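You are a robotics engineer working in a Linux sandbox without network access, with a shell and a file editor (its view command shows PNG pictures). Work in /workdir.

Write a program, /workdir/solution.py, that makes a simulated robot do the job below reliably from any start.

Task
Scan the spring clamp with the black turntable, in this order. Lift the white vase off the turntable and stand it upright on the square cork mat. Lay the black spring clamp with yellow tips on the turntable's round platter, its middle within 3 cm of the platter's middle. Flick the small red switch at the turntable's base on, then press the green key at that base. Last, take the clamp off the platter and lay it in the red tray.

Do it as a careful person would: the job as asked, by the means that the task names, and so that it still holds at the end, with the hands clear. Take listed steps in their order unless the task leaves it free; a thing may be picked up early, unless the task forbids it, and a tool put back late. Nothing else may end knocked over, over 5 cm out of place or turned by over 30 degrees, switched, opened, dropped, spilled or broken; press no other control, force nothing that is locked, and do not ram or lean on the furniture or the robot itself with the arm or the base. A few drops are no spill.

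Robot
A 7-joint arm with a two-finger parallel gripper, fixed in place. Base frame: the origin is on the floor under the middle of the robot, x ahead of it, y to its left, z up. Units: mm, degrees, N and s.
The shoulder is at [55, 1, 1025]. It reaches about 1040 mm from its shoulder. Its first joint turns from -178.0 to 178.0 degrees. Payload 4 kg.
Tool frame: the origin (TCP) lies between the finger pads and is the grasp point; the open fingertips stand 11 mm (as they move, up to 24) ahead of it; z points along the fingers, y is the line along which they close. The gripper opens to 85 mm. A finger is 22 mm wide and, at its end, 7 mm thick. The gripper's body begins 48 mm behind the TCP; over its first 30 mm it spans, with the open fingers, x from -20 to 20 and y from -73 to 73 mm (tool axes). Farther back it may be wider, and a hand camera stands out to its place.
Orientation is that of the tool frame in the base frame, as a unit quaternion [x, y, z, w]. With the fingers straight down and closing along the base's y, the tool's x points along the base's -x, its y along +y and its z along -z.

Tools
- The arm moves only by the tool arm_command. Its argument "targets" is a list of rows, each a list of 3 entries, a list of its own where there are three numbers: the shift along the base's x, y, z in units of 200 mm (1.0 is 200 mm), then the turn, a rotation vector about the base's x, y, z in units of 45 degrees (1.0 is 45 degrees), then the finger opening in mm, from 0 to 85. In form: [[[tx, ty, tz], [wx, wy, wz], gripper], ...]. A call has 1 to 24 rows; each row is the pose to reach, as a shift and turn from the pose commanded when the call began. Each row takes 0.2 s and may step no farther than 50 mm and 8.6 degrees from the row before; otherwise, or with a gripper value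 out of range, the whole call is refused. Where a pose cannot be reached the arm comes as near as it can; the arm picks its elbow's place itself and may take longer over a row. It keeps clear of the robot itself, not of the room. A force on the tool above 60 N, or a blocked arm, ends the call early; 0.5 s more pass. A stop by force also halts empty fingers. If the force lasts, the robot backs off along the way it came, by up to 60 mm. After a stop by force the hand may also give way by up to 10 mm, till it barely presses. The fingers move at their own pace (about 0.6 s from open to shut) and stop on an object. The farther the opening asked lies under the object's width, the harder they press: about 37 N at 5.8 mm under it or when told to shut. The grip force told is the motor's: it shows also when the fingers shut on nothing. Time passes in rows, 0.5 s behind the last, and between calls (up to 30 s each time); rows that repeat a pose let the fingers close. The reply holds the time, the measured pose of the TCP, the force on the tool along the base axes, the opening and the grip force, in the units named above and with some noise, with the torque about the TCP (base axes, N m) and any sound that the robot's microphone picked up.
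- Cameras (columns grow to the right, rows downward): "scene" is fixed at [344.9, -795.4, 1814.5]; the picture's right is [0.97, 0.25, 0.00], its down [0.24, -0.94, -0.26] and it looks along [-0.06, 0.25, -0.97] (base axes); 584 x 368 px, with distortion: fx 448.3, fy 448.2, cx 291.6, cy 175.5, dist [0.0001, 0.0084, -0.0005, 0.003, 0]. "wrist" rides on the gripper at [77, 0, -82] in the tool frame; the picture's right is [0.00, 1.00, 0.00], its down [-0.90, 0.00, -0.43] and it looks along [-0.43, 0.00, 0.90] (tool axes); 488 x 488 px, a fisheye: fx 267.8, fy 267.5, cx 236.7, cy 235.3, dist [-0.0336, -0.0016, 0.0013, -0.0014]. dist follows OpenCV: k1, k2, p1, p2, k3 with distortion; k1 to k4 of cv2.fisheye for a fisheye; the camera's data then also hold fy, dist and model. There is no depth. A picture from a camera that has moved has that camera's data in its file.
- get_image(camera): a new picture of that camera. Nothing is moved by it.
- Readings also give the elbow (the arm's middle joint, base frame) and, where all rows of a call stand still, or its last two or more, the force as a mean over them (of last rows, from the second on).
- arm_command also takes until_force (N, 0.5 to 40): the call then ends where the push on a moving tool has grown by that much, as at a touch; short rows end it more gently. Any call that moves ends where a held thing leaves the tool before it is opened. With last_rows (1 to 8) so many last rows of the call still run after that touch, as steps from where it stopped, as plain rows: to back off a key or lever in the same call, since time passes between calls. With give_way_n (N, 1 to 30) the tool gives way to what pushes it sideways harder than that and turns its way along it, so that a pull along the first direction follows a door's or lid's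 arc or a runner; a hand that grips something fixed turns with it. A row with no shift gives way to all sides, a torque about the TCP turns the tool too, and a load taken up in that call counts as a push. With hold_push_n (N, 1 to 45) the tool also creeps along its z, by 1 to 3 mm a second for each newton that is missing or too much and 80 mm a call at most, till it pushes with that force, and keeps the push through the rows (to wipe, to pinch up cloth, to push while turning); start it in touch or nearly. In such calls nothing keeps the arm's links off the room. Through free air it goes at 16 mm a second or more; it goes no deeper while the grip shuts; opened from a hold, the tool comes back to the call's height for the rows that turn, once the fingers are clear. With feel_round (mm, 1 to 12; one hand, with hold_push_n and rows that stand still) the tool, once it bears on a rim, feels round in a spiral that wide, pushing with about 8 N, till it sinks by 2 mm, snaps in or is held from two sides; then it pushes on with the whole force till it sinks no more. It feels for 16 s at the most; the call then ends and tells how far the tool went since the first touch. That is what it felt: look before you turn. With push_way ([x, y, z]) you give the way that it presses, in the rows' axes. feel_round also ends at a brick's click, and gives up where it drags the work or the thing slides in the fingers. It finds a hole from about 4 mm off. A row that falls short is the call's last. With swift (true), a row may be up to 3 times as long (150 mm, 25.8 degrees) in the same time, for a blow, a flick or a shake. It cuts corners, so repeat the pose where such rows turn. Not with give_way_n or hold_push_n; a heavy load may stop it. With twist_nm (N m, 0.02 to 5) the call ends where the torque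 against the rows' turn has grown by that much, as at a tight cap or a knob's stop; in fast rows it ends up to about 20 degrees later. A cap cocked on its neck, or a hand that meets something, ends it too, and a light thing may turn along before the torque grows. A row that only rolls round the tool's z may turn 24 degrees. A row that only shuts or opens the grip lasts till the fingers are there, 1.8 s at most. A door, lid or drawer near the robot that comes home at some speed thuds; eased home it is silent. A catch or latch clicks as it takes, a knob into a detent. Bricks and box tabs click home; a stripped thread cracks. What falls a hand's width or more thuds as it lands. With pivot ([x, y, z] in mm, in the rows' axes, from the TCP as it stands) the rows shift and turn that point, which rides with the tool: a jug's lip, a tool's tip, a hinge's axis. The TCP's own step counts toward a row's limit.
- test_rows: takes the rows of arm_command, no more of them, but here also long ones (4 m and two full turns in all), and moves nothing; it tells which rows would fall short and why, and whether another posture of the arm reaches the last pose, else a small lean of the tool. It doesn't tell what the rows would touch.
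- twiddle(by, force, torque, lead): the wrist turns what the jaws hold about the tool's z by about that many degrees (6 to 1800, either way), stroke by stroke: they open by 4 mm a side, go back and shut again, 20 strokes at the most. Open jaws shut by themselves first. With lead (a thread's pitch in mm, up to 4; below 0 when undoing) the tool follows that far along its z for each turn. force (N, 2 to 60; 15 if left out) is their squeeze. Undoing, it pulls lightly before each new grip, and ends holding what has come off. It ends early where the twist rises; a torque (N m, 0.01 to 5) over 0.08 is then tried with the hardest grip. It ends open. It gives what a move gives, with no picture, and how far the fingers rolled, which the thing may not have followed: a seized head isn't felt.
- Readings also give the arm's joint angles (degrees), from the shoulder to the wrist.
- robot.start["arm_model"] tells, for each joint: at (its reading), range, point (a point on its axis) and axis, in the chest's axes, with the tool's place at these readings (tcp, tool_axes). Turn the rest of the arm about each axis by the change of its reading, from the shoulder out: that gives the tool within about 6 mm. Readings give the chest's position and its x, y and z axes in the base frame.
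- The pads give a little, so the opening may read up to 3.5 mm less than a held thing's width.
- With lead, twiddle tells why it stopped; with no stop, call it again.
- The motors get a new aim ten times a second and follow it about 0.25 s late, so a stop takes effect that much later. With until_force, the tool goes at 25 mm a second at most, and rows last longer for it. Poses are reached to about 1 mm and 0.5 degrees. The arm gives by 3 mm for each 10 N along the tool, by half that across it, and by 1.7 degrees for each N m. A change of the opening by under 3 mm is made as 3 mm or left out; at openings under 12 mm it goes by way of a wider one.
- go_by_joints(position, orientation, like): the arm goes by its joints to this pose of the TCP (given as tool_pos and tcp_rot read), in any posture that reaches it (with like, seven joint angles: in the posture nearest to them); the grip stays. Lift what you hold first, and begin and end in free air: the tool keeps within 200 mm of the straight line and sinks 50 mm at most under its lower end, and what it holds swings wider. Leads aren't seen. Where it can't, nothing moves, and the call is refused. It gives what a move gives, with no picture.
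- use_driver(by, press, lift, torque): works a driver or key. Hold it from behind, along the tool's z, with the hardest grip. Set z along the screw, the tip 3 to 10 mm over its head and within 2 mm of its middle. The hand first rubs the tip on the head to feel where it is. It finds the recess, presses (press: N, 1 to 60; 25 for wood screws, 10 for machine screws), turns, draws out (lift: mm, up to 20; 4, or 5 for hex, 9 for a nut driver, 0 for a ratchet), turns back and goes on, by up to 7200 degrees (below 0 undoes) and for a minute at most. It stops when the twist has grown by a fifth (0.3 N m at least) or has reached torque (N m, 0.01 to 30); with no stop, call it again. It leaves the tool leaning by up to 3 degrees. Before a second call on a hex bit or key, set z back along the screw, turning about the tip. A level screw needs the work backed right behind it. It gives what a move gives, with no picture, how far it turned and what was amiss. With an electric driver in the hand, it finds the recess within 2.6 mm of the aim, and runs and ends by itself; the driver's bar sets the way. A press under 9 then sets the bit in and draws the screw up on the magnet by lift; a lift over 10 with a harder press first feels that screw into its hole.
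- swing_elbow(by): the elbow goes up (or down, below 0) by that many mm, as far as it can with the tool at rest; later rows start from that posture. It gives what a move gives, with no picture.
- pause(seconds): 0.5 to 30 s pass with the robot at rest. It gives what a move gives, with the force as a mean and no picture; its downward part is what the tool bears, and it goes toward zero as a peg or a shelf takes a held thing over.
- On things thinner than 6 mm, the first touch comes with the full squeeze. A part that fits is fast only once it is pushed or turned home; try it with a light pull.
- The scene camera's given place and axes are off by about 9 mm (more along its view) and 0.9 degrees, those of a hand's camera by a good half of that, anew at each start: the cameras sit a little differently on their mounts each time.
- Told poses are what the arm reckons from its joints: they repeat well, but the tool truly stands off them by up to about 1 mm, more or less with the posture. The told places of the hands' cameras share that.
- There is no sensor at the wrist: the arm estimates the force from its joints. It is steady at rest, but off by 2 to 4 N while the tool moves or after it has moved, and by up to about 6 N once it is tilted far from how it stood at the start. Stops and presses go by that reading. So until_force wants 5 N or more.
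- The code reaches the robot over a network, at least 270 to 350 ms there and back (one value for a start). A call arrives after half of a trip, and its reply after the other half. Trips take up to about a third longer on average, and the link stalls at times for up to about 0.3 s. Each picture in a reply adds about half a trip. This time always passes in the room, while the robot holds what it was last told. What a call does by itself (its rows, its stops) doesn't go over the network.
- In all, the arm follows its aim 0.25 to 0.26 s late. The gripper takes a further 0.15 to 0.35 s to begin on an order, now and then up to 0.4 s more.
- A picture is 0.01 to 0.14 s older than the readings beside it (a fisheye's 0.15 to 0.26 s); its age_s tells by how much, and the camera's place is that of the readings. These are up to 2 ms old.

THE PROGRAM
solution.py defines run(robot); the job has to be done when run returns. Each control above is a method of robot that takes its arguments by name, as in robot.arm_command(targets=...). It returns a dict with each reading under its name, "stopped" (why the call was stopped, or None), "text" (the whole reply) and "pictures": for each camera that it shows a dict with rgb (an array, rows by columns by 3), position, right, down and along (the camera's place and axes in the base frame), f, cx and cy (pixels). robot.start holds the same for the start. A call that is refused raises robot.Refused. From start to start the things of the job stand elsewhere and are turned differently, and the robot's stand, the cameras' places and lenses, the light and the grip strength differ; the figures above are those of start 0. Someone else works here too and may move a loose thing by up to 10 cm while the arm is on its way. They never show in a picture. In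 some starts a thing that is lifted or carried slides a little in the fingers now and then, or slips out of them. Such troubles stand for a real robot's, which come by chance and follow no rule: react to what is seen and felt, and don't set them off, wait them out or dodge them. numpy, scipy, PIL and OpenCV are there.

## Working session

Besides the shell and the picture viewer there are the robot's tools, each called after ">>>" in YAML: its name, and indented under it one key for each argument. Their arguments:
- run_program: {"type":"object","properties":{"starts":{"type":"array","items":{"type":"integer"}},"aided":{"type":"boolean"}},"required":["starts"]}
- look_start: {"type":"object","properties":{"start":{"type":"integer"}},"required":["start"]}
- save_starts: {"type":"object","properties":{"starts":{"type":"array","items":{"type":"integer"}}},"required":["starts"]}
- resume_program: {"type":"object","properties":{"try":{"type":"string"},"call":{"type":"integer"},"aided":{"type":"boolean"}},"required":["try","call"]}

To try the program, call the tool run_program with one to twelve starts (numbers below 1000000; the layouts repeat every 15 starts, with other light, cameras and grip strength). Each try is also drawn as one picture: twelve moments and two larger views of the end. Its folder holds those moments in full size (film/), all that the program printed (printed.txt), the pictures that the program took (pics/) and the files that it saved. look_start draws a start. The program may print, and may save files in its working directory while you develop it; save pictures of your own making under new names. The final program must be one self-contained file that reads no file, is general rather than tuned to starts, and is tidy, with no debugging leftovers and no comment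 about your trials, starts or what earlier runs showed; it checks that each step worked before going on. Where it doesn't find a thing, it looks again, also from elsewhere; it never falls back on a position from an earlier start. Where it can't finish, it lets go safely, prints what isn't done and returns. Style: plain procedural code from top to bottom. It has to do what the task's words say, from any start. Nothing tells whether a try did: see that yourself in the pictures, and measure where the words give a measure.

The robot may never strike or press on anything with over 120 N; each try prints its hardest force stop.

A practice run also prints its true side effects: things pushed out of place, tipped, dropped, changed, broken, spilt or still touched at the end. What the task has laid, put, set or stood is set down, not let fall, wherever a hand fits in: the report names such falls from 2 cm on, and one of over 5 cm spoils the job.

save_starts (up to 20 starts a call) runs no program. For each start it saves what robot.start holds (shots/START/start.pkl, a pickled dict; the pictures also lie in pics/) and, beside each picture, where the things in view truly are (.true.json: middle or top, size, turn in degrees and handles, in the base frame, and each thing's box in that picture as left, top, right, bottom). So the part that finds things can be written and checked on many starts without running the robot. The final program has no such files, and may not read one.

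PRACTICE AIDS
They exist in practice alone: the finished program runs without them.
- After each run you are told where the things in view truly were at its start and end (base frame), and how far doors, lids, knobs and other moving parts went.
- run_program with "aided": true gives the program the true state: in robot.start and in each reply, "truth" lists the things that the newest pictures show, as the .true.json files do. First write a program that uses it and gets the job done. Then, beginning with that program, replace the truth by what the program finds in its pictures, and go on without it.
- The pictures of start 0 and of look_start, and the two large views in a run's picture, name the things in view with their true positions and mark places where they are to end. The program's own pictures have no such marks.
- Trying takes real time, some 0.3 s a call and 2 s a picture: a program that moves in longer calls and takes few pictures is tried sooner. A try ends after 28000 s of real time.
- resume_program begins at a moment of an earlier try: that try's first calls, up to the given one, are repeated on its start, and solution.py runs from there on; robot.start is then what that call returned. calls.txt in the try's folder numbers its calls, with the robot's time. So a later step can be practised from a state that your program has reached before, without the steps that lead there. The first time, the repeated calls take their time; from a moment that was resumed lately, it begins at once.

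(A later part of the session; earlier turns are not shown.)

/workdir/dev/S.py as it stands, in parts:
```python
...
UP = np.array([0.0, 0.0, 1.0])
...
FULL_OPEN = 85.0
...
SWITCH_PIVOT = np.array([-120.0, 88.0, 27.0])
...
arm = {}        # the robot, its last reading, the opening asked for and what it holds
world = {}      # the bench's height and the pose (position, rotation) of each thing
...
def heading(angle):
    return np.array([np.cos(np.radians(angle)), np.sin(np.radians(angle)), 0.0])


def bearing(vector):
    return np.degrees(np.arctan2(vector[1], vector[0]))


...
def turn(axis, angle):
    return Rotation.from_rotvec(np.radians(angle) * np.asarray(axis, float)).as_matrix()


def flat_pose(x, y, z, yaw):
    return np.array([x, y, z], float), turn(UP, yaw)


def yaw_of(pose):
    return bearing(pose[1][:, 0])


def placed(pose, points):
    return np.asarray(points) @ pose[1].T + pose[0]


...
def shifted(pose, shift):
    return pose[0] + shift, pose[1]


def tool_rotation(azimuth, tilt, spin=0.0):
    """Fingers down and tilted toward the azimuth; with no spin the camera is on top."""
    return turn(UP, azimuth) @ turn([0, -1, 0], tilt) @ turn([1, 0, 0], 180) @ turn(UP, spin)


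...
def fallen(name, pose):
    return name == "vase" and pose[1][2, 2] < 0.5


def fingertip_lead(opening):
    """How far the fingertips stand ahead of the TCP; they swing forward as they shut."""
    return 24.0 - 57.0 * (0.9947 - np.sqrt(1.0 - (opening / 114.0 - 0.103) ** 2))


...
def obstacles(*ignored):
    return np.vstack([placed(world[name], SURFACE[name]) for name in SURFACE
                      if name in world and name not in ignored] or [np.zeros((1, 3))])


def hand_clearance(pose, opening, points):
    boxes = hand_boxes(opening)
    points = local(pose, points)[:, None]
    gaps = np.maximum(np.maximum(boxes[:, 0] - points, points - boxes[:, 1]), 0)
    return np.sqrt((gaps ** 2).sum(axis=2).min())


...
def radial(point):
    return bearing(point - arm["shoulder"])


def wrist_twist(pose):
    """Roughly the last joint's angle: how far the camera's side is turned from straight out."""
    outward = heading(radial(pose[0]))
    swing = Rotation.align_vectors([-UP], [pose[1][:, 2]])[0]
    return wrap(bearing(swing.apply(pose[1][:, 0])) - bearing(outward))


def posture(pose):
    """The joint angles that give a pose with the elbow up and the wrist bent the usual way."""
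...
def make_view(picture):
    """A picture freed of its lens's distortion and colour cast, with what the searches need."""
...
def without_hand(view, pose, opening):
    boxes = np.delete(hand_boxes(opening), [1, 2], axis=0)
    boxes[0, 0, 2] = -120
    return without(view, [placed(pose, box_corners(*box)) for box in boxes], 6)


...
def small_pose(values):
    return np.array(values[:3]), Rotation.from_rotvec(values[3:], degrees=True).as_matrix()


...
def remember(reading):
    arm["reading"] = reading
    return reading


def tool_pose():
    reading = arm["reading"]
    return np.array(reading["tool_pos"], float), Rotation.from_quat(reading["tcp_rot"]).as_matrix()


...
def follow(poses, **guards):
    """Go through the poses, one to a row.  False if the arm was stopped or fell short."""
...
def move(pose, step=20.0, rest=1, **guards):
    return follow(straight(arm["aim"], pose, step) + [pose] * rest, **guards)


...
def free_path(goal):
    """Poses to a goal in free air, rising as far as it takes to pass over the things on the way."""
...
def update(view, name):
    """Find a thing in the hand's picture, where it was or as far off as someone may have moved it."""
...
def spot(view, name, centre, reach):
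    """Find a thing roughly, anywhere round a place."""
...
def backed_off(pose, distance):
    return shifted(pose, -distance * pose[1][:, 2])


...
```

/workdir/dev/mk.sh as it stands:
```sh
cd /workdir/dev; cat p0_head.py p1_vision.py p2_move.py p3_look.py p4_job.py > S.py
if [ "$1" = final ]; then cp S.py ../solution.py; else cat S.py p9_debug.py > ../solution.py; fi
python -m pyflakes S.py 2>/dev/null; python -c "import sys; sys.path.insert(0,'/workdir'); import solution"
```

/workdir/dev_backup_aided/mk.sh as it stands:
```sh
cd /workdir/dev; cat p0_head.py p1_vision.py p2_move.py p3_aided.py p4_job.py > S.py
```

```bash
cd /workdir && sh dev/mk.sh final && md5sum solution.py && ls runs/032_start123 && grep -n -A200 'switch_is_on False' runs/032_start123/log.txt | cut -c1-200 | head -90; echo; for f in runs/02[2-9]*/log.txt; do python3 - "$f" <<'E'
import sys,re
L=open(sys.argv[1]).read().split('\n')
try: i=[k for k,l in enumerate(L) if 'switch_is_on False' in l][0]; j=[k for k,l in enumerate(L) if 'switch_is_on True' in l][0]
except IndexError: sys.exit()
m=[[float(x) for x in re.findall(r'-?\d+\.?\d*',l.split('move')[1])] for l in L[i:j] if ' move ' in l]
print(sys.argv[1][5:-8],'flicks',sum('switch_is_on False' in l for l in L),'dz',[round(x[2]-m[0][2],1) for x in m[1:]],'Fz',[round(x[5]-m[0][5]) for x in m[1:]])
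E
done
```

```text
21df3bb5858d47446a4adb1d25db7f64  solution.py
calls.txt
dump.pkl
film
film.png
log.txt
pics
printed.txt
solution.py
97: 134.2  switch_is_on False
98- 138.5  travel ok [ 709. -443.  799.] [-4 77 38 48 24 49 -4] elbow z 1114
99- 144.0  move [ 708.5 -501.1  768.4] [ 0.6  0.1 -1.1]
100- 145.8  move [ 708.4 -499.1  771.9] [-0.1  2.5 -9. ]
101- 147.3  move [ 709.2 -497.8  777.2] [ 0.6  3.9 -6.2]
102- 147.3   heard click
103- 148.8  move [ 709.2 -498.7  782.7] [ 0.4 -0.6 -0.6]
104- 158.9  travel ok [ 641. -416.  823.] [  7  71  54  71  -2  36 -77] elbow z 1157
105- 158.9  pic 26 wrist
106- 158.9  update turntable ok q[0.78 0.82] [ 621.8 -622.8  721.5] yaw -90 tilt 0 ERR [ 1.8 -1.8  1.5] 0.1 tt 0
107- 158.9  update clamp ok q[1.   0.87] [ 618.  -625.3  788.5] yaw -50 tilt 0 ERR [ 1.7 -1.3  1.5] 0.3 tt 2
108- 158.9  switch_is_on True
109- 164.1   travel ok [ 536. -429.  782.] [  8  70  54  94  -3  15 -76] elbow z 1165
110- 164.1   pic 27 wrist
111- 164.1   update clamp ok q[1.   0.82] [ 618.3 -624.4  788.5] yaw -50 tilt 0 ERR [ 2.  -0.4  1.5] 0.1 tt 2
112- 167.6    heard click
113- 169.8   move [ 536.1 -467.5  755.1] [-0.6   1.93  0.83]
114- 171.3   move [ 536.3 -468.4  755.3] [-0.88  2.17  0.9 ]
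115- 172.9   move [ 536.1 -469.1  755.4] [-1.08  3.56  1.24]
116- 174.4   move [ 536.1 -469.2  755.4] [-2.46  7.7   2.3 ]
117- 175.9   move [ 536.1 -469.3  755.5] [-2.71  9.61  2.38]
118- 179.4  push_key True
119- 184.7   travel ok [ 568. -568.  931.] [-48  51  -1  54   2  50  -1] elbow z 1291
120- 184.7   pic 28 wrist
121- 184.7   update clamp ok q[1.   0.91] [ 617.7 -625.6  788.5] yaw -50 tilt 0 ERR [ 1.4 -1.6  1.5] 0.0 tt 2
122- 184.7  locate clamp [ 617.7 -625.6  788.5] yaw -50 tilt 0 ERR [ 1.4 -1.6  1.5] 0.0 tt 2
123- 184.7   plan_grasp clamp [ 621. -629.  814.] open 78 tilt 30 twist -2 room 187
124- 193.2   travel ok [ 592. -595.  890.] [-48  55   0  54   1  40  -3] elbow z 1264
125- 193.2   pic 29 wrist
126- 193.2   update clamp ok q[1.   0.87] [ 617.5 -626.   788.5] yaw -50 tilt 0 ERR [ 1.2 -2.   1.5] 0.1 tt 2
127- 196.7   pic 30 wrist
128- 196.7   update clamp ok q[0.68 0.92] [ 617.9 -626.3  788.5] yaw -50 tilt 0 ERR [ 1.6 -2.3  1.5] 0.1 tt 2
129- 200.2   pic 31 wrist
130- 200.2   update clamp ok q[0.35 0.91] [ 617.9 -626.5  788.5] yaw -50 tilt 0 ERR [ 1.6 -2.5  1.5] 0.0 tt 2
131- 205.0  pick clamp ok w 58.9 f 34.0
132- 209.1  travel ok [ 322. -817.  830.] [-55  79  37  22  -1  58 -88] elbow z 1101
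133- 209.1  pic 32 wrist
134- 209.1  update_grip False [ 327.1 -822.5  805.2] yaw -140 tilt 20 ERR [-1.2 -7.4 -4.8] 1.1 tt 20 q[0.27 0.73] w 58.9
135- 209.1  update tray ok q[0.23 1.  ] [ 326.3 -800.5  721.5] yaw 22 tilt 0 ERR [-0.7 -0.5  1.5] 0.5 tt 0
136- 215.7   stop: stopped in row 10: the force on the tool changed by as much as was asked; the commanded po [1.2, -1.8, 2.8] [322.1, -815.8, 757.8] 58.9
137- 218.8  lower_until_touch clamp height -16.8 lean 20 force [ 1.2 -1.8  2.8]
138- 226.8   travel ok [ 304. -750.  867.] [-73  58  -2  51   2  45  -1] elbow z 1248
139- 226.8   pic 33 wrist
140- 226.8   update clamp ok q[1.  0.8] [ 332.6 -824.1  724.5] yaw -137 tilt 0 ERR [ 0.4 -4.1  0.5] 0.4 tt 2
141- 226.8   update tray ok q[0.82 1.  ] [ 327.4 -797.9  721.5] yaw 22 tilt 0 ERR [ 0.4 -2.9  1.5] 0.1 tt 0
142- 226.8  locate clamp [ 332.6 -824.1  724.5] yaw -137 tilt 0 ERR [ 0.4 -4.1  0.5] 0.4 tt 2
143- 230.6   travel ok [ 175. -468.  912.] [-77  19  -1 119   1  17   0] elbow z 1423
144- 230.6   pic 34 wrist
145- 230.6   update vase ok q[1. 1.] [ 192.7 -541.3  731.5] yaw 35 tilt 0 ERR [ 0.7 -3.3  1.5] 0.0 tt 0
146- 230.6   update mat ok q[0.86 0.96] [ 193.2 -541.2  721.5] yaw 33 tilt 0 ERR [ 0.2 -3.2  1.5] 0.1 tt 0
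147- 230.6  locate vase [ 192.7 -541.3  731.5] yaw 35 tilt 0 ERR [ 0.7 -3.3  1.5] 0.0 tt 0
148- 232.9  travel ok [ 175. -468. 1041.] [-77   8  -1 105   0  42   0] elbow z 1442
149- 232.9  END cpu 18

022_start20 flicks 1 dz [3.1, 6.8, 10.4, 14.5] Fz [-7, -8, -5, -2]
022_start21 flicks 1 dz [3.7, 6.3, 11.6, 14.3, 17.9] Fz [-9, -14, -11, -12, -2]
022_start22 flicks 1 dz [4.1, 6.0, 9.6, 12.9, 18.6] Fz [-6, -9, -9, -8, -2]
022_start23 flicks 1 dz [4.1, 8.0, 11.0, 15.3] Fz [-4, -4, -5, -1]
022_start24 flicks 1 dz [2.6, 6.7, 9.5, 14.2] Fz [-9, -8, -8, -1]
022_start25 flicks 1 dz [3.7, 7.8, 11.6, 19.2] Fz [-10, -11, -10, -2]
022_start26 flicks 1 dz [4.1, 6.8, 10.8, 13.2, 18.3] Fz [-7, -5, -5, -6, 0]
022_start27 flicks 1 dz [3.4, 6.9, 10.9, 13.7, 18.7] Fz [-8, -9, -8, -8, -2]
022_start28 flicks 1 dz [3.2, 6.6, 10.5, 15.5] Fz [-9, -10, -10, -2]
022_start29 flicks 1 dz [5.2, 6.8, 10.3, 13.8, 18.0] Fz [-5, -9, -9, -8, -3]
022_start30 flicks 1 dz [3.5, 8.0, 10.9, 14.1, 18.4] Fz [-8, -10, -10, -10, -1]
022_start31 flicks 1 dz [4.7, 8.0, 11.2, 15.5] Fz [-5, -7, -6, 0]
023_start22 flicks 1 dz [4.0, 6.7, 10.3, 13.8, 19.6] Fz [-5, -5, -5, -5, 1]
023_start25 flicks 1 dz [4.3, 8.1, 11.2, 14.2, 19.3] Fz [-7, -7, -7, -6, 0]
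023_start26 flicks 1 dz [4.8, 7.2, 11.3, 15.9] Fz [-6, -7, -6, -1]
025_start28 flicks 1 dz [4.3, 6.6, 10.7, 13.8, 18.8] Fz [-12, -14, -11, -12, -4]
026_start23 flicks 1 dz [4.5, 8.8, 11.8, 14.8] Fz [-4, -4, -3, 3]
026_start24 flicks 1 dz [2.5, 7.4, 10.5, 14.4] Fz [-9, -10, -10, -2]
026_start29 flicks 1 dz [5.2, 6.9, 10.4, 14.2, 18.2] Fz [-5, -8, -8, -7, -3]
026_start31 flicks 1 dz [4.4, 7.5, 11.0, 14.6, 18.7] Fz [-5, -6, -6, -6, -2]
028_start31 flicks 1 dz [4.5, 8.0, 11.9, 14.6] Fz [-3, -6, -5, 1]
029_start27 flicks 1 dz [4.5, 8.0, 11.5, 14.3, 19.2] Fz [-6, -8, -8, -8, -1]
```

```bash
cd /workdir && cat > solution.py <<'E'
import numpy as np
def show(tag, r):
    print(tag, r['time'], r['tool_pos'], r['tcp_rot'], r['wrist_force'], r.get('ft_torque'), r['width'], r['joint angles'], r.get('heard'), r.get('stopped'))
def run(robot):
    show('start', robot.start); print(robot.start['text'])
    robot.get_image(camera='wrist')
    last = np.zeros(3)
    for lift in range(7, 36, 3):
        goal = np.array([0, 0.2 * min(lift, 14), lift]); d = goal - last; n = int(np.linalg.norm(d) / 2) + 1
        rows = [[(d * k / n / 200).tolist(), [0, 0, 0], 85] for k in list(range(1, n + 1)) + [n]]
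        r = robot.arm_command(targets=rows); last = goal
        show(lift, r)
        if lift in (13, 25, 34): robot.get_image(camera='wrist')
        if r.get('heard') or r.get('stopped'): break
E
cat runs/031_start123/pics/071_wrist.json
```

```text
{"position": [642.2, -401.5, 932.2], "right": [-1.0, 0.0094, -0.0013], "down": [0.0091, 0.9067, -0.4217], "along": [-0.0028, -0.4216, -0.9068], "f": 267.8, "cx": 236.7, "cy": 235.3, "fy": 267.5, "dist": [-0.0336, -0.0016, 0.0013, -0.0014], "model": "fisheye", "age_s": 0.193}
```

>>> resume_program:
  try: "031_start123"
  call: 58
  aided: true

```text
start 123: the program ran to its end; ended at 129 s after 7 calls; force stops 0; side effects: none; picture: runs/033_start123/film.png
truly, at the start (base frame, mm): plaster vase model middle [611.0, -593.0, 837.0], turned -157.0 degrees; cork box liner middle [193.0, -538.0, 725.0], turned -57.0 degrees; spring clamp middle [374.0, -582.0, 732.0], turned -90.0 degrees; scanner platter top [620.0, -620.0, 787.0], turned 180.0 degrees; scanner turntable power switch middle [708.0, -488.0, 742.0], turned to -0.0 degrees (shut 0.0, open 50.0); scanner turntable scan key middle [535.0, -494.0, 748.0], slid to -0.0 (shut 0.0, open 4.0); reject tray middle [327.0, -800.0, 737.0], turned 21.0 degrees
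truly, at the end (base frame, mm): plaster vase model middle [192.0, -539.0, 780.0], turned -114.0 degrees; cork box liner middle [193.0, -538.0, 725.0], turned -57.0 degrees; spring clamp middle [633.0, -609.0, 799.0], turned -49.0 degrees; scanner platter top [620.0, -621.0, 787.0], turned -180.0 degrees; scanner turntable power switch middle [708.0, -488.0, 753.0], turned to 50.0 degrees (shut 0.0, open 50.0); reject tray middle [327.0, -800.0, 737.0], turned 21.0 degrees; scanner turntable platter middle [620.0, -621.0, 782.0], turned to 0.3 degrees (shut 0.0, open 360.0); scanner turntable middle [620.0, -621.0, 747.0], turned 180.0 degrees; laser welder emergency stop middle [1000.0, -530.0, 774.0], slid to 0.0 (shut 0.0, open 8.0); tacked steel coupon middle [959.0, -650.0, 754.0], turned 180.0 degrees; scanner turntable cord middle [623.0, -825.0, 730.0]; tacked steel coupon middle [1099.0, -650.0, 754.0], turned 180.0 degrees; scanner turntable plug middle [620.0, -930.0, 732.0], turned 180.0 degrees
truly, parts that move: scanner turntable power switch turns from 0 (shut) to 50 (open) degrees: -0 at the start, -0 to 50 on the way, 50 at the end; scanner turntable scan key slides from 0 (shut) to 4 (open) mm: -0 at the start, -0 to -0 on the way, -0 at the end; scanner turntable platter turns from 0 (shut) to 360 (open) degrees: 0 at the start, -0.1 to 0.3 on the way, 0.3 at the end; laser welder emergency stop slides from 0 (shut) to 8 (open) mm: 0 at the start, 0 to 0 on the way, 0 at the end
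start 119.2 [709.5, -501.3, 767.4] [0.887, -0.002, 0.001, 0.461] [0.6, -1.7, 0.8] [0.2, -0.06, 0.07] 85.1 [-15.0, 81.7, 22.6, 36.6, 39.2, 52.2, -7.0] None None
time: 119.2
tool_pos: [709.5, -501.3, 767.4]
tcp_rot: [0.887, -0.002, 0.001, 0.461]
wrist_force: [0.6, -1.7, 0.8]
ft_torque: [0.2, -0.06, 0.07]
width: 85.1
finger_force: 0.1
joint angles: [-15.0, 81.7, 22.6, 36.6, 39.2, 52.2, -7.0]
elbow: [460.9, -112.9, 1083.0]
joints allow a turn about the tool's z of: [180.0, -190.0]
chest position: [0.2, -0.1, 1024.7]
chest axes: [[1.0, 0.0, 0.0], [0.0, 1.0, 0.0], [0.0, 0.0, 1.0]]
7 121.7 [709.3, -499.7, 770.4] [0.887, 0.0, -0.002, 0.462] [-0.3, 0.3, -7.2] [0.08, 0.04, -0.2] 85.1 [-14.8, 81.4, 22.6, 36.8, 39.2, 52.6, -6.7] None None
10 123.2 [709.1, -498.7, 771.4] [0.887, 0.0, -0.002, 0.462] [2.2, 0.7, -7.2] [0.02, 0.01, -0.13] 85.1 [-14.6, 81.3, 22.7, 37.1, 39.2, 52.6, -6.8] None None
13 124.6 [709.1, -497.9, 773.1] [0.887, 0.0, -0.002, 0.462] [1.5, 2.4, -6.8] [0.03, -0.09, -0.05] 85.1 [-14.6, 81.0, 22.6, 37.2, 39.2, 52.7, -6.7] None None
16 126.6 [709.1, -496.6, 777.6] [0.888, 0.001, -0.003, 0.46] [1.3, 3.6, -7.5] [0.05, 0.17, -0.19] 85.6 [-14.5, 80.4, 22.5, 37.7, 39.1, 52.7, -6.4] None None
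19 128.8 [709.0, -498.6, 785.6] [0.887, -0.001, 0.0, 0.462] [0.1, 0.3, 1.3] [0.15, -0.06, 0.04] 85.1 [-14.5, 79.7, 22.6, 38.2, 39.2, 52.5, -6.3] click None
```

```bash
cd /workdir && sh dev/mk.sh final && md5sum solution.py && ls -d runs/033* && ls runs/033*/pics | tail -12
```

```text
21df3bb5858d47446a4adb1d25db7f64  solution.py
runs/033_start123
078_wrist.json
078_wrist.png
083_wrist.json
083_wrist.png
```

```bash
cd /workdir && cat > solution.py <<'E'
def run(robot):
    print(robot.start['text'])
    r = robot.get_image(camera='wrist')
    for t in r.get('truth') or []:
        if 'scanner' in t['name']: print(t)
    robot.get_image(camera='scene')
E
sed -n 55,90p runs/031_start123/calls.txt | tr '\n' '|'
```

```text
55 109.7 s get_image|56 113.7 s arm_command|57 116.8 s arm_command|58 119.2 s arm_command|59 121.1 s arm_command|60 122.5 s arm_command|61 124.0 s arm_command|62 125.4 s arm_command|63 126.8 s arm_command|64 128.3 s arm_command|65 129.7 s arm_command|66 131.2 s arm_command|67 132.6 s arm_command|68 134.6 s arm_command|69 136.6 s arm_command|70 138.9 s arm_command|71 140.6 s arm_command|72 142.4 s arm_command|73 146.1 s arm_command|74 146.4 s get_image|75 150.5 s arm_command|76 153.5 s arm_command|77 155.9 s arm_command|78 157.8 s arm_command|79 159.2 s arm_command|80 160.6 s arm_command|81 162.1 s arm_command|82 163.5 s arm_command|83 165.0 s arm_command|84 166.3 s arm_command|85 168.0 s arm_command|86 169.6 s arm_command|87 171.5 s arm_command|88 175.2 s arm_command|89 175.5 s get_image|90 178.7 s arm_command|
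```

>>> resume_program:
  try: "031_start123"
  call: 62
  aided: true

```text
start 123: the program ran to its end; ended at 127 s after 2 calls; force stops 0; side effects: turntable switch is still touched; picture: runs/034_start123/film.png
truly, at the start (base frame, mm): plaster vase model middle [611.0, -593.0, 837.0], turned -157.0 degrees; cork box liner middle [193.0, -538.0, 725.0], turned -57.0 degrees; spring clamp middle [374.0, -582.0, 732.0], turned -90.0 degrees; scanner platter top [620.0, -620.0, 787.0], turned 180.0 degrees; scanner turntable power switch middle [708.0, -488.0, 742.0], turned to -0.0 degrees (shut 0.0, open 50.0); scanner turntable scan key middle [535.0, -494.0, 748.0], slid to -0.0 (shut 0.0, open 4.0); reject tray middle [327.0, -800.0, 737.0], turned 21.0 degrees
truly, at the end (base frame, mm): plaster vase model middle [192.0, -539.0, 780.0], turned -114.0 degrees; cork box liner middle [193.0, -538.0, 725.0], turned -57.0 degrees; spring clamp middle [632.0, -608.0, 799.0], turned -49.0 degrees; scanner platter top [619.0, -620.0, 787.0], turned -179.0 degrees; scanner turntable power switch middle [706.0, -486.0, 742.0], turned to 2.8 degrees (shut 0.0, open 50.0); reject tray middle [327.0, -800.0, 737.0], turned 21.0 degrees; scanner turntable platter middle [619.0, -620.0, 782.0], turned to 0.3 degrees (shut 0.0, open 360.0); scanner turntable middle [619.0, -620.0, 748.0], turned -180.0 degrees; tacked steel coupon middle [959.0, -650.0, 754.0], turned 180.0 degrees; laser welder emergency stop middle [1000.0, -530.0, 774.0], slid to 0.0 (shut 0.0, open 8.0); scanner turntable cord middle [623.0, -825.0, 730.0]; tacked steel coupon middle [1099.0, -650.0, 754.0], turned 180.0 degrees; scanner turntable plug middle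 [620.0, -930.0, 732.0], turned 180.0 degrees
truly, parts that move: scanner turntable power switch turns from 0 (shut) to 50 (open) degrees: -0 at the start, -0 to 2.8 on the way, 2.8 at the end; scanner turntable scan key slides from 0 (shut) to 4 (open) mm: -0 at the start, -0 to -0 on the way, -0 at the end; scanner turntable platter turns from 0 (shut) to 360 (open) degrees: 0.3 at the start, 0.3 to 0.3 on the way, 0.3 at the end; laser welder emergency stop slides from 0 (shut) to 8 (open) mm: 0 at the start, 0 to 0 on the way, 0 at the end
time: 125.4
tool_pos: [707.3, -497.7, 770.7]
tcp_rot: [0.887, 0.001, -0.005, 0.462]
wrist_force: [4.2, 0.3, -8.3]
ft_torque: [-0.06, -0.07, -0.19]
width: 85.1
finger_force: 0.7
joint angles: [-14.5, 81.1, 22.7, 37.4, 39.2, 52.6, -6.7]
elbow: [460.9, -109.9, 1087.0]
joints allow a turn about the tool's z of: [190.0, -180.0]
chest position: [0.4, -0.2, 1024.7]
chest axes: [[1.0, 0.0, -0.0003], [0.0, 1.0, 0.0001], [0.0003, -0.0001, 1.0]]
{'name': 'scanner platter', 'top': [619.0, -620.0, 787.0], 'size': [140.0, 140.0], 'yaw': -179.0}
{'name': 'scanner turntable power switch', 'centre': [706.0, -486.0, 742.0], 'handles': [[706.0, -479.0, 739.0]], 'moves': 'turns', 'axis': [1.0, 0.01, 0.0], 'pivot': [706.0, -499.0, 748.0], 'now': 2.8, 'shut_open': [0.0, 50.0]}
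{'name': 'scanner turntable platter', 'centre': [619.0, -620.0, 782.0], 'moves': 'turns', 'axis': [0.0, 0.0, 1.0], 'pivot': [619.0, -620.0, 780.0], 'now': 0.3, 'shut_open': [0.0, 360.0]}
{'name': 'scanner turntable', 'centre': [619.0, -620.0, 748.0], 'size': [220.0, 240.0, 55.0], 'yaw': -180.0, 'tilt': 0, 'foot_top_z': [720.0, 775.0]}
{'name': 'scanner turntable cord', 'centre': [623.0, -825.0, 730.0], 'corners': [[620.0, -900.0, 743.0], [620.0, -900.0, 743.0], [620.0, -744.0, 740.0], [620.0, -744.0, 740.0]], 'top_z': 749.0}
{'name': 'scanner turntable plug', 'centre': [620.0, -930.0, 732.0], 'size': [36.0, 40.0, 43.0], 'yaw': 180.0, 'tilt': 0, 'foot_top_z': [710.0, 753.0]}
```

>>> resume_program:
  try: "031_start123"
  call: 67
  aided: true

```text
start 123: the program ran to its end; ended at 134 s after 2 calls; force stops 0; side effects: turntable switch is still touched; picture: runs/035_start123/film.png
truly, at the start (base frame, mm): plaster vase model middle [611.0, -593.0, 837.0], turned -157.0 degrees; cork box liner middle [193.0, -538.0, 725.0], turned -57.0 degrees; spring clamp middle [374.0, -582.0, 732.0], turned -90.0 degrees; scanner platter top [620.0, -620.0, 787.0], turned 180.0 degrees; scanner turntable power switch middle [708.0, -488.0, 742.0], turned to -0.0 degrees (shut 0.0, open 50.0); scanner turntable scan key middle [535.0, -494.0, 748.0], slid to -0.0 (shut 0.0, open 4.0); reject tray middle [327.0, -800.0, 737.0], turned 21.0 degrees
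truly, at the end (base frame, mm): plaster vase model middle [192.0, -539.0, 780.0], turned -114.0 degrees; cork box liner middle [193.0, -538.0, 725.0], turned -57.0 degrees; spring clamp middle [631.0, -608.0, 800.0], turned -48.0 degrees; scanner platter top [618.0, -619.0, 787.0], turned -179.0 degrees; scanner turntable power switch middle [703.0, -484.0, 743.0], turned to 3.2 degrees (shut 0.0, open 50.0); reject tray middle [327.0, -800.0, 737.0], turned 21.0 degrees; scanner turntable platter middle [618.0, -619.0, 782.0], turned to 0.3 degrees (shut 0.0, open 360.0); scanner turntable middle [618.0, -619.0, 748.0], turned -179.0 degrees; laser welder emergency stop middle [1000.0, -530.0, 774.0], slid to 0.0 (shut 0.0, open 8.0); tacked steel coupon middle [959.0, -650.0, 754.0], turned 180.0 degrees; scanner turntable cord middle [623.0, -824.0, 731.0]; tacked steel coupon middle [1099.0, -650.0, 754.0], turned 180.0 degrees; scanner turntable plug middle [620.0, -930.0, 732.0], turned 180.0 degrees
truly, parts that move: scanner turntable power switch turns from 0 (shut) to 50 (open) degrees: -0 at the start, -0 to 3.2 on the way, 3.2 at the end; scanner turntable scan key slides from 0 (shut) to 4 (open) mm: -0 at the start, -0 to -0 on the way, -0 at the end; scanner turntable platter turns from 0 (shut) to 360 (open) degrees: 0.3 at the start, 0.3 to 0.3 on the way, 0.3 at the end; laser welder emergency stop slides from 0 (shut) to 8 (open) mm: 0 at the start, 0 to 0 on the way, 0 at the end
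time: 132.6
tool_pos: [704.1, -495.3, 771.4]
tcp_rot: [0.889, 0.005, -0.011, 0.459]
wrist_force: [5.4, 0.6, -8.4]
ft_torque: [0.12, -0.04, -0.4]
width: 85.1
finger_force: 0.8
joint angles: [-14.4, 80.7, 22.4, 38.0, 39.0, 53.0, -5.9]
elbow: [460.9, -108.9, 1090.0]
joints allow a turn about the tool's z of: [190.0, -180.0]
chest position: [0.5, -0.2, 1024.7]
chest axes: [[1.0, 0.0, -0.0003], [0.0, 1.0, 0.0001], [0.0003, -0.0001, 1.0]]
{'name': 'scanner platter', 'top': [618.0, -619.0, 787.0], 'size': [140.0, 140.0], 'yaw': -179.0}
{'name': 'scanner turntable power switch', 'centre': [703.0, -484.0, 743.0], 'handles': [[703.0, -477.0, 740.0]], 'moves': 'turns', 'axis': [1.0, 0.02, 0.0], 'pivot': [703.0, -497.0, 748.0], 'now': 3.1, 'shut_open': [0.0, 50.0]}
{'name': 'scanner turntable platter', 'centre': [618.0, -619.0, 782.0], 'moves': 'turns', 'axis': [0.0, 0.0, 1.0], 'pivot': [618.0, -619.0, 780.0], 'now': 0.3, 'shut_open': [0.0, 360.0]}
{'name': 'scanner turntable', 'centre': [618.0, -619.0, 748.0], 'size': [220.0, 240.0, 55.0], 'yaw': -179.0, 'tilt': 0, 'foot_top_z': [720.0, 776.0]}
{'name': 'scanner turntable cord', 'centre': [623.0, -824.0, 731.0], 'corners': [[620.0, -900.0, 743.0], [620.0, -900.0, 743.0], [620.0, -743.0, 740.0], [620.0, -743.0, 740.0]], 'top_z': 749.0}
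{'name': 'scanner turntable plug', 'centre': [620.0, -930.0, 732.0], 'size': [36.0, 40.0, 43.0], 'yaw': 180.0, 'tilt': 0, 'foot_top_z': [710.0, 753.0]}
```

```bash
cd /workdir && sh dev/mk.sh final && md5sum solution.py && ls runs/034*/pics | tail -4; ls runs/035*/pics | tail -4; ls runs/031_start123/film
```

```text
21df3bb5858d47446a4adb1d25db7f64  solution.py
084_wrist.json
084_wrist.png
085_scene.json
085_scene.png
091_wrist.json
091_wrist.png
092_scene.json
092_scene.png
00_0s.png
01_11s.png
02_30s.png
03_49s.png
04_69s.png
05_86s.png
06_110s.png
07_131s.png
08_156s.png
09_186s.png
10_221s.png
11_252s.png
```

```bash
cd /workdir && cat > dev/torque.py <<'E'
import sys,pickle,json,glob,numpy as np; sys.path.insert(0,'/workdir/dev'); import S
st=pickle.load(open('/workdir/shots/3/start.pkl','rb')); M=st['arm_model']; chest=np.array(st['chest position'])
S.arm['shoulder']=chest+[*M['point'][0][:2],0]
def fk(q):
    P=np.array(M['point'],float); A=np.array(M['axis'],float); T=np.array(M['tcp'],float); R=np.array(M['tool_axes'],float)
    for i in range(7):
        r=S.turn(A[i]/np.linalg.norm(A[i]),q[i]-M['at'][i]); p=P[i].copy()
        P[i+1:]=(P[i+1:]-p)@r.T+p; A[i+1:]=A[i+1:]@r.T; T=(T-p)@r.T+p; R=R@r.T
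    return P+chest,A,T+chest
def load(q):
    P,A,T=fk(q); s,e,w=P[1],P[3],P[5]; u=lambda a,b:(b-a)/np.linalg.norm(b-a)
    m=[(1.164,s+100*u(s,e)),(1.164,s+328*u(s,e)),(0.93,e+75*u(e,w)),(0.678,e+272*u(e,w)),(0.678,w+45*u(w,T)),(0.5,w+136*u(w,T)),(1.05,w+225*u(w,T))]
    tq=lambda F,p:abs(np.cross(p-s,[0,0,F])@A[1])/1000
    return sum(tq(9.81*k,p) for k,p in m),tq(1,T),T
if __name__=='__main__':
    g,a,T=load([-14.4, 80.7, 22.4, 38.0, 39.0, 53.0, -5.9]); lim=g+8.4*a
    print('stalled posture: gravity %.1f Nm, lever %.2f m, total %.1f Nm'%(g,a,lim),T.round())
    for L in range(15):
        t=[k for f in glob.glob(f'/workdir/shots/{L}/pics/*.true.json') for k in json.load(open(f))['things'] if 'power switch' in k['name']]
        if not t: continue
        ax=np.array(t[0]['axis']); yaw=S.bearing(ax)-90; piv=np.array(t[0]['pivot']); out=[]
        for tilt in (55,):
          for swing in (0,15,25,35):
            best=min(((piv-16*S.heading(yaw)-21.5*S.UP-R@[0,-np.sign(R[2,1])*42.5,11],R) for R in (S.tool_rotation(yaw+swing,tilt,sp) for sp in (-90,90))),key=lambda p:abs(S.wrist_twist(p)))
            q=S.posture(best); qq=q.copy(); qq[0]=q[0]; g,a,T=load(qq)
            out.append('%2d: %4.1f N (span %d, tw %d, err %d)'%(swing,(lim-g)/a,np.linalg.norm(best[0]-309.5*best[1][:,2]-S.arm['shoulder']),S.wrist_twist(best),np.linalg.norm(T-best[0])))
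        print(L,round(yaw),round(S.radial(piv)),' | '.join(out))
E
python3 dev/torque.py
```

```text
stalled posture: gravity 29.2 Nm, lever 0.75 m, total 35.5 Nm [ 705. -495.  771.]
0 -90 -45  0: 10.7 N (span 627, tw 45, err 1) | 15: 11.9 N (span 579, tw 59, err 1) | 25: 12.3 N (span 554, tw 69, err 0) | 35: 12.6 N (span 538, tw 79, err 0)
1 0 63  0: 10.7 N (span 668, tw 27, err 1) | 15: 12.5 N (span 609, tw 42, err 1) | 25: 13.4 N (span 573, tw 51, err 1) | 35: 14.0 N (span 543, tw 61, err 0)
2 -45 15  0: 13.1 N (span 629, tw 30, err 1) | 15: 14.8 N (span 570, tw 44, err 1) | 25: 15.7 N (span 536, tw 54, err 1) | 35: 16.2 N (span 507, tw 64, err 0)
3 -90 -38  0:  7.5 N (span 697, tw 37, err 1) | 15:  8.8 N (span 643, tw 52, err 1) | 25:  9.4 N (span 614, tw 62, err 1) | 35:  9.9 N (span 592, tw 72, err 0)
4 0 57  0: 12.8 N (span 628, tw 32, err 1) | 15: 14.4 N (span 570, tw 47, err 1) | 25: 15.1 N (span 537, tw 57, err 0) | 35: 15.6 N (span 510, tw 67, err 0)
5 0 53  0:  7.3 N (span 703, tw 36, err 1) | 15:  8.6 N (span 649, tw 51, err 1) | 25:  9.3 N (span 619, tw 61, err 1) | 35:  9.7 N (span 596, tw 71, err 0)
6 -45 3  0: 16.5 N (span 559, tw 41, err 1) | 15: 17.7 N (span 507, tw 56, err 0) | 25: 18.1 N (span 478, tw 66, err 0) | 35: 18.3 N (span 458, tw 75, err 0)
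7 0 59  0: 18.0 N (span 570, tw 31, err 1) | 15: 19.7 N (span 511, tw 46, err 1) | 25: 20.5 N (span 476, tw 55, err 0) | 35: 20.8 N (span 447, tw 65, err 0)
8 0 63  0: 10.7 N (span 668, tw 27, err 1) | 15: 12.5 N (span 609, tw 42, err 1) | 25: 13.4 N (span 573, tw 51, err 1) | 35: 14.0 N (span 543, tw 61, err 0)
9 -45 20  0: 10.9 N (span 672, tw 24, err 1) | 15: 12.7 N (span 612, tw 39, err 1) | 25: 13.7 N (span 575, tw 49, err 1) | 35: 14.3 N (span 543, tw 59, err 0)
10 -45 4  0: 22.8 N (span 496, tw 41, err 1) | 15: 24.0 N (span 441, tw 55, err 0) | 25: 24.2 N (span 412, tw 65, err 0) | 35: 24.2 N (span 391, tw 75, err 0)
11 -45 3  0: 11.4 N (span 625, tw 41, err 1) | 15: 12.6 N (span 573, tw 56, err 1) | 25: 13.2 N (span 546, tw 66, err 0) | 35: 13.5 N (span 527, tw 76, err 0)
12 -45 9  0: 15.1 N (span 591, tw 35, err 1) | 15: 16.6 N (span 535, tw 50, err 1) | 25: 17.2 N (span 503, tw 60, err 0) | 35: 17.5 N (span 478, tw 70, err 0)
13 -90 -39  0: 14.6 N (span 587, tw 39, err 1) | 15: 16.0 N (span 533, tw 54, err 1) | 25: 16.5 N (span 504, tw 63, err 0) | 35: 16.8 N (span 482, tw 73, err 0)
14 -90 -39  0: 14.6 N (span 587, tw 39, err 1) | 15: 16.0 N (span 533, tw 54, err 1) | 25: 16.5 N (span 504, tw 63, err 0) | 35: 16.8 N (span 482, tw 73, err 0)
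```

```bash
cd /workdir && md5sum solution.py && cat > /tmp/sw.py <<'E'
import sys; sys.path.insert(0,'/workdir/dev')
from torque import *
from scipy.optimize import least_squares
from scipy.spatial.transform import Rotation
def fkR(q):
    P=np.array(M['point'],float); A=np.array(M['axis'],float); T=np.array(M['tcp'],float); R=np.array(M['tool_axes'],float).T
    for i in range(7):
        r=S.turn(A[i]/np.linalg.norm(A[i]),q[i]-M['at'][i]); p=P[i].copy()
        P[i+1:]=(P[i+1:]-p)@r.T+p; A[i+1:]=A[i+1:]@r.T; T=(T-p)@r.T+p; R=r@R
    return T+chest,R,P[3]+chest
print(Rotation.from_matrix(fkR([-14.4, 80.7, 22.4, 38.0, 39.0, 53.0, -5.9])[1]).as_quat().round(3))
lim=35.5
piv=np.array([708,-500,747.]); yaw=-90
for swing in (-15,0,15,30):
    pose=min(((piv-16*S.heading(yaw)-21.5*S.UP-R@[0,-np.sign(R[2,1])*42.5,11],R) for R in (S.tool_rotation(yaw+swing,55,sp) for sp in (-90,90))),key=lambda p:abs(S.wrist_twist(p)))
    print('swing',swing)
    for sgn in (1,-1):
      q=S.posture(pose); out=[]
      for j3 in sgn*np.arange(0,91,5):
        def e(x):
            T,R,_=fkR(np.insert(x,2,j3)); return np.r_[T-pose[0],300*Rotation.from_matrix(R@pose[1].T).as_rotvec()]
        f=least_squares(e,np.delete(q,2)); q=np.insert(f.x,2,j3); g,a,T=load(q)
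        if j3%15==0: out.append('j3 %d: %.1f N ez %d j6 %d'%(j3,(lim-g)/a,fkR(q)[2][2],q[5]))
      print('   ',' | '.join(out))
E
python3 /tmp/sw.py; grep -h -A1 'switch_is_on False' runs/02[2-9]*/log.txt runs/032*/log.txt | grep travel | cut -c1-100
```

```text
21df3bb5858d47446a4adb1d25db7f64  solution.py
[ 0.889  0.005 -0.011  0.458]
swing -15
    j3 0: 6.9 N ez 979 j6 80 | j3 15: 6.9 N ez 980 j6 80 | j3 30: 6.9 N ez 982 j6 80 | j3 45: 6.9 N ez 982 j6 80 | j3 60: 6.9 N ez 982 j6 80 | j3 75: 7.0 N ez 981 j6 80 | j3 90: 7.0 N ez 980 j6 80
    j3 0: 6.9 N ez 979 j6 80 | j3 -15: 6.9 N ez 977 j6 80 | j3 -30: 6.9 N ez 976 j6 80 | j3 -45: 6.9 N ez 976 j6 80 | j3 -60: 7.0 N ez 976 j6 79 | j3 -75: 7.0 N ez 977 j6 79 | j3 -90: 7.0 N ez 978 j6 79
swing 0
    j3 0: 7.4 N ez 1091 j6 58 | j3 15: 7.9 N ez 1089 j6 53 | j3 30: 8.6 N ez 1079 j6 50 | j3 45: 9.3 N ez 1061 j6 48 | j3 60: 10.1 N ez 1037 j6 47 | j3 75: 10.8 N ez 1007 j6 49 | j3 90: 11.2 N ez 975 j6 53
    j3 0: 7.4 N ez 1091 j6 58 | j3 -15: 7.1 N ez 1086 j6 63 | j3 -30: 7.0 N ez 1073 j6 68 | j3 -45: 6.9 N ez 1054 j6 74 | j3 -60: 7.0 N ez 1030 j6 79 | j3 -75: 7.1 N ez 1002 j6 83 | j3 -90: 7.1 N ez 973 j6 87
swing 15
    j3 0: 8.8 N ez 1150 j6 40 | j3 15: 9.5 N ez 1146 j6 32 | j3 30: 10.6 N ez 1131 j6 25 | j3 45: 12.0 N ez 1104 j6 21 | j3 60: 13.5 N ez 1066 j6 21 | j3 75: 14.9 N ez 1020 j6 27 | j3 90: 15.7 N ez 969 j6 35
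    j3 0: 8.8 N ez 1150 j6 40 | j3 -15: 8.4 N ez 1143 j6 48 | j3 -30: 8.4 N ez 1125 j6 56 | j3 -45: 8.5 N ez 1096 j6 64 | j3 -60: 8.8 N ez 1058 j6 71 | j3 -75: 9.1 N ez 1013 j6 78 | j3 -90: 9.3 N ez 965 j6 83
swing 30
    j3 0: 9.6 N ez 1181 j6 27 | j3 15: 10.3 N ez 1176 j6 18 | j3 30: 11.5 N ez 1158 j6 9 | j3 45: 13.2 N ez 1127 j6 -1 | j3 60: 15.0 N ez 1082 j6 -11 | j3 75: 16.7 N ez 1026 j6 -22 | j3 90: 17.7 N ez 963 j6 -33
    j3 0: 9.6 N ez 1181 j6 27 | j3 -15: 9.4 N ez 1173 j6 36 | j3 -30: 9.6 N ez 1153 j6 44 | j3 -45: 10.1 N ez 1119 j6 53 | j3 -60: 10.7 N ez 1073 j6 61 | j3 -75: 11.3 N ez 1017 j6 68 | j3 -90: 11.6 N ez 957 j6 74
 143.2  travel ok [492. 660. 798.] [ 74  77  -3  41  65  64 -17] elbow z 1122
 116.1  travel ok [708.  80. 797.] [58 72 55 88  8 24 -1] elbow z 1149
 137.9  travel ok [340. 559. 798.] [ 85  62  -4  81  72  64 -48] elbow z 1226
 135.4  travel ok [340. 656. 797.] [ 96  73  21  54  40  61 -22] elbow z 1147
 137.6  travel ok [708. 292. 796.] [ 66  85  67  52 -14  59   4] elbow z 1057
 135.7  travel ok [636.  83. 798.] [ 52  59  30 100  64  33 -50] elbow z 1239
 133.8  travel ok [779.  83. 798.] [52 78 61 72 -9 31 14] elbow z 1104
 149.4  travel ok [708. 155. 798.] [60 72 50 78 13 35 -7] elbow z 1149
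 115.3  travel ok [ 608. -393.  796.] [ 10  71  48  81  21  30 -11] elbow z 1160
 117.2  travel ok [ 605. -390.  796.] [12 72 52 82 13 28 -6] elbow z 1147
 112.7  travel ok [ 610. -491.  798.] [ -5  70  39  71  33  31 -13] elbow z 1165
 149.4  travel ok [342. 659. 798.] [ 96  73  21  53  41  61 -21] elbow z 1146
 183.5  travel ok [341. 559. 798.] [ 92  62   9  81  62  56 -44] elbow z 1224
 263.6  travel ok [635.  83. 798.] [ 54  60  32 101  63  31 -50] elbow z 1235
 229.2  travel ok [777.  83. 797.] [47 72 46 72 21 32 -7] elbow z 1150
 246.2  travel ok [ 608. -392.  798.] [ -2  64  22  80  57  42 -34] elbow z 1211
 200.4  travel ok [340. 656. 797.] [ 95  73  20  54  41  61 -22] elbow z 1148
 186.8  travel ok [707. 291. 796.] [ 56  75  30  52  30  61 -17] elbow z 1131
 218.6  travel ok [ 606. -391.  796.] [13 73 53 82  9 29 -2] elbow z 1143
 312.5  travel ok [340. 657. 798.] [ 96  73  21  54  41  61 -21] elbow z 1148
 230.0  travel ok [339. 657. 798.] [ 96  73  22  53  40  61 -21] elbow z 1148
 207.0  travel ok [706. 154. 799.] [ 67  82  70  80 -23  36  18] elbow z 1080
 138.5  travel ok [ 709. -443.  799.] [-4 77 38 48 24 49 -4] elbow z 1114
```

```bash
cd /workdir && cat > /tmp/probe.py <<'E'


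def run(robot):
    arm.update(robot=robot, reading=robot.start, opening=FULL_OPEN, held=None, clicks=0)
    arm["shoulder"] = np.array([55.0, 1.0, 1025.0])
    arm["aim"], arm["camera error"] = tool_pose(), small_pose(np.zeros(6))
    world.update(bench=720.0, turntable=flat_pose(620, -620, 720, -90))
    for swing, elbow in ((0, 0), (0, -100), (15, 0), (15, -100), (25, 0), (25, -100), (15, 300), (0, 300)):
        truth = robot.get_image(camera="scene")["truth"]
        sw = [t for t in truth if "power switch" in t["name"]]
        if sw:
            yaw = bearing(np.array(sw[0]["axis"])) - 90
            p = np.array(sw[0]["pivot"]) - turn(UP, yaw) @ SWITCH_PIVOT
            world["turntable"] = flat_pose(p[0], p[1], 720, yaw)
        turntable = world["turntable"]
        inward = turntable[1][:, 0]
        fingertip = placed(turntable, SWITCH_PIVOT + [-24, 0, -20.5]) + 7 * heading(yaw_of(turntable) + swing)
        options = []
        for spin in (-90, 90):
            rotation = tool_rotation(yaw_of(turntable) + swing, 55, spin)
            edge = rotation @ [0, -np.sign(rotation[2, 1]) * FULL_OPEN / 2, fingertip_lead(FULL_OPEN)]
            options.append((fingertip - edge, rotation))
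        under = min(options, key=lambda pose: abs(wrist_twist(pose)))
        before = shifted(under, -18 * inward + 3 * UP)
        follow(free_path(backed_off(before, 50)))
        print("swing", swing, "elbow", elbow, "lever", sw and sw[0]["now"], turntable[0], "room", hand_clearance(under, 85, obstacles()), arm["reading"]["joint angles"], arm["reading"]["elbow"])
        if elbow:
            r = remember(robot.swing_elbow(by=elbow))
            print("   swung", r["joint angles"], r["elbow"], np.round(tool_pose()[0] - arm["aim"][0], 1), r["stopped"])
        move(before, 10, until_force=15)
        move(under, 3, until_force=10)
        print("   under", arm["reading"]["joint angles"], arm["reading"]["elbow"], np.round(tool_pose()[0] - arm["aim"][0], 1), arm["reading"]["stopped"])
        for lift in (7, 10, 12):
            move(shifted(under, lift * UP - 0.2 * lift * inward), 2)
            print("   lift", lift, "lag", np.round(arm["aim"][0] - tool_pose()[0], 1), arm["reading"]["wrist_force"], arm["reading"].get("heard"))
        move(under, 4)
        move(before, 8)
        move(backed_off(before, 60))
        if arm["clicks"]:
            break
E
cat dev/S.py /tmp/probe.py > solution.py
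```

```text
(no output)
```

>>> resume_program:
  try: "031_start123"
  call: 55
  aided: true

```text
start 123: the program ran to its end; ended at 152 s after 21 calls; force stops 0; side effects: none; picture: runs/036_start123/film.png
truly, at the start (base frame, mm): plaster vase model middle [611.0, -593.0, 837.0], turned -157.0 degrees; cork box liner middle [193.0, -538.0, 725.0], turned -57.0 degrees; spring clamp middle [374.0, -582.0, 732.0], turned -90.0 degrees; scanner platter top [620.0, -620.0, 787.0], turned 180.0 degrees; scanner turntable power switch middle [708.0, -488.0, 742.0], turned to -0.0 degrees (shut 0.0, open 50.0); scanner turntable scan key middle [535.0, -494.0, 748.0], slid to -0.0 (shut 0.0, open 4.0); reject tray middle [327.0, -800.0, 737.0], turned 21.0 degrees
truly, at the end (base frame, mm): plaster vase model middle [192.0, -539.0, 780.0], turned -114.0 degrees; cork box liner middle [193.0, -538.0, 725.0], turned -57.0 degrees; spring clamp middle [634.0, -610.0, 799.0], turned -49.0 degrees; scanner platter top [621.0, -621.0, 787.0], turned 180.0 degrees; scanner turntable power switch middle [710.0, -489.0, 742.0], turned to 1.3 degrees (shut 0.0, open 50.0); scanner turntable scan key middle [537.0, -494.0, 748.0], slid to -0.0 (shut 0.0, open 4.0); reject tray middle [327.0, -800.0, 737.0], turned 21.0 degrees; scanner turntable platter middle [621.0, -621.0, 782.0], turned to 0.2 degrees (shut 0.0, open 360.0); scanner turntable middle [621.0, -621.0, 747.0], turned 179.0 degrees; laser welder emergency stop middle [1000.0, -530.0, 774.0], slid to 0.0 (shut 0.0, open 8.0); tacked steel coupon middle [959.0, -650.0, 754.0], turned 180.0 degrees; scanner turntable cord middle [623.0, -826.0, 730.0]
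truly, parts that move: scanner turntable power switch turns from 0 (shut) to 50 (open) degrees: -0 at the start, -0 to 20.8 on the way, 1.3 at the end; scanner turntable scan key slides from 0 (shut) to 4 (open) mm: -0 at the start, -0 to -0 on the way, -0 at the end; scanner turntable platter turns from 0 (shut) to 360 (open) degrees: 0 at the start, -0.1 to 0.3 on the way, 0.2 at the end; laser welder emergency stop slides from 0 (shut) to 8 (open) mm: 0 at the start, 0 to 0 on the way, 0 at the end
swing 0 elbow 0 lever -0.0 [ 620. -620.  720.] room 22.935150102691043 [-8.3, 75.0, 23.3, 47.6, 40.3, 52.4, -11.6] [462.1, -64.3, 1131.0]
   under [-14.5, 81.1, 22.7, 38.2, 39.6, 51.6, -7.7] [461.1, -110.2, 1086.9] [-0.6  0.1 -0. ] None
   lift 7 lag [ 0.6 -0.4  2.5] [-0.6, 1.2, -5.9] None
   lift 10 lag [ 0.7 -0.6  4.4] [1.7, 1.6, -9.0] None
   lift 12 lag [ 0.6 -0.2  6. ] [2.2, 2.1, -9.0] None
swing 0 elbow -100 lever 0.7 [ 621. -621.  720.] room 22.935150102691043 [-8.2, 75.2, 23.7, 47.2, 39.7, 52.4, -11.2] [461.9, -64.0, 1130.1]
   swung [4.5, 88.4, 76.9, 48.2, -28.8, 50.5, 20.0] [480.1, 23.0, 1031.1] [-0.3  0.2 -0.2] None
   under [-4.2, 91.7, 76.2, 38.3, -27.9, 50.4, 18.0] [478.1, -40.9, 1005.9] [ 0.3 -0.3  0.2] None
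   lift 7 lag [ 0.2 -0.4  3.1] [0.9, 2.0, -8.1] None
   lift 10 lag [0.1 0.4 2.3] [0.5, 1.9, -9.0] None
   lift 12 lag [-1.1 -1.5 -0.3] [0.1, 2.1, -7.1] None
```

```bash
cd /workdir && sh dev/mk.sh final && md5sum solution.py
```

```text
21df3bb5858d47446a4adb1d25db7f64  solution.py
```

```bash
cd /workdir && cat > dev/vasefind.py <<'E'
import sys,glob,json,cv2,numpy as np; sys.path.insert(0,'/workdir/dev'); import S
from multiprocessing import Pool
def view(p):
    c=json.load(open(p[:-4]+'.json')); c['rgb']=cv2.imread(p)[...,::-1].copy(); v=S.make_view(c)
    if c['model']=='fisheye':
        cam=np.array([[0,1,0],[-.9026,0,-.4305],[-.4305,0,.9026]]).T; R=v['pose'][1]@cam.T
        v=S.without_hand(v,(v['pose'][0]-R@S.CAMERA_IN_TOOL,R),85)
    return v
def truth(L):
    T={t['name']:t for f in glob.glob(f'/workdir/shots/{L}/pics/*.true.json') for t in json.load(open(f))['things']}
    s=T['scanner turntable power switch']; yaw=S.bearing(np.array(s['axis']))-90
    p=np.array(s['pivot'])-S.turn(S.UP,yaw)@S.SWITCH_PIVOT
    return S.flat_pose(p[0],p[1],720,yaw),np.array(T['plaster vase model']['centre'])
def one(r):
    tt,vase=truth(int(r.split('start')[1])%15); out=[]
    for p in sorted(glob.glob(r+'/pics/*scene.png'))[1:2]+sorted(glob.glob(r+'/pics/*wrist.png'))[1:5]:
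        S.world.clear(); S.world.update(bench=720.0,turntable=tt)
        ok=S.spot(view(p),'vase',None,0)
        out.append(' -- ' if not ok else '%3d%s'%(np.linalg.norm(S.placed(S.world['vase'],[0,0,50])-vase),'F' if S.fallen('vase',S.world['vase']) else ' '))
    return r[-12:],out
if __name__=='__main__':
    R=sorted(glob.glob('/workdir/runs/03[01]_*')+glob.glob('/workdir/runs/022_*'))
    res=Pool(2).map(one,R)
    for r,o in res: print(r,*o)
    print('found',[sum(o[i]!=' -- ' for _,o in res) for i in range(5)],'of',len(res))
E
time python3 dev/vasefind.py
```

```text
/022_start20  11    2    2    4   -- 
/022_start21  14    2    4    2   -- 
/022_start22  14    3    3    4   -- 
/022_start23   4    4    4    3   -- 
/022_start24   7    4    5    0   -- 
/022_start25  21    1    2    2   -- 
/022_start26  20F   2    4   --   -- 
/022_start27   7   10   --   --   -- 
/022_start28  31    3    4    4   -- 
/022_start29   8    4    3    6   -- 
/022_start30   8    4    3    2   -- 
/022_start31   4    4    1    4   -- 
030_start105  18    1    1    1   -- 
030_start106  19    1    2    2   -- 
030_start107   5    6    5    5   -- 
030_start108  12    3    3    2   -- 
030_start109   8    4    5    5   -- 
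030_start110  14    0    0    2   -- 
030_start111  15    5    6    6   -- 
030_start112  10    1    3    3   -- 
030_start113  11    3    3    3   -- 
030_start114   8    3    4    4   -- 
030_start115  30    7    5    4   -- 
030_start116  24    3    3   --   -- 
031_start117  21    4    5   --   -- 
031_start118  22    9    8    8   -- 
031_start119  --    5    3    5   -- 
031_start120   1    5    4    4   -- 
031_start121  25    2    3    3   -- 
031_start122  12    3   24F   3   -- 
031_start123  11    6    7    9   -- 
031_start124   8    2    3    0   -- 
031_start125   5    3    4    6   -- 
031_start126  15    2    2    0   -- 
031_start127   8    7    5    8   -- 
031_start128  11    6    5    5   -- 
found [35, 36, 35, 32, 0] of 36
real	0m49.320s
user	1m26.154s
sys	0m1.691s
```

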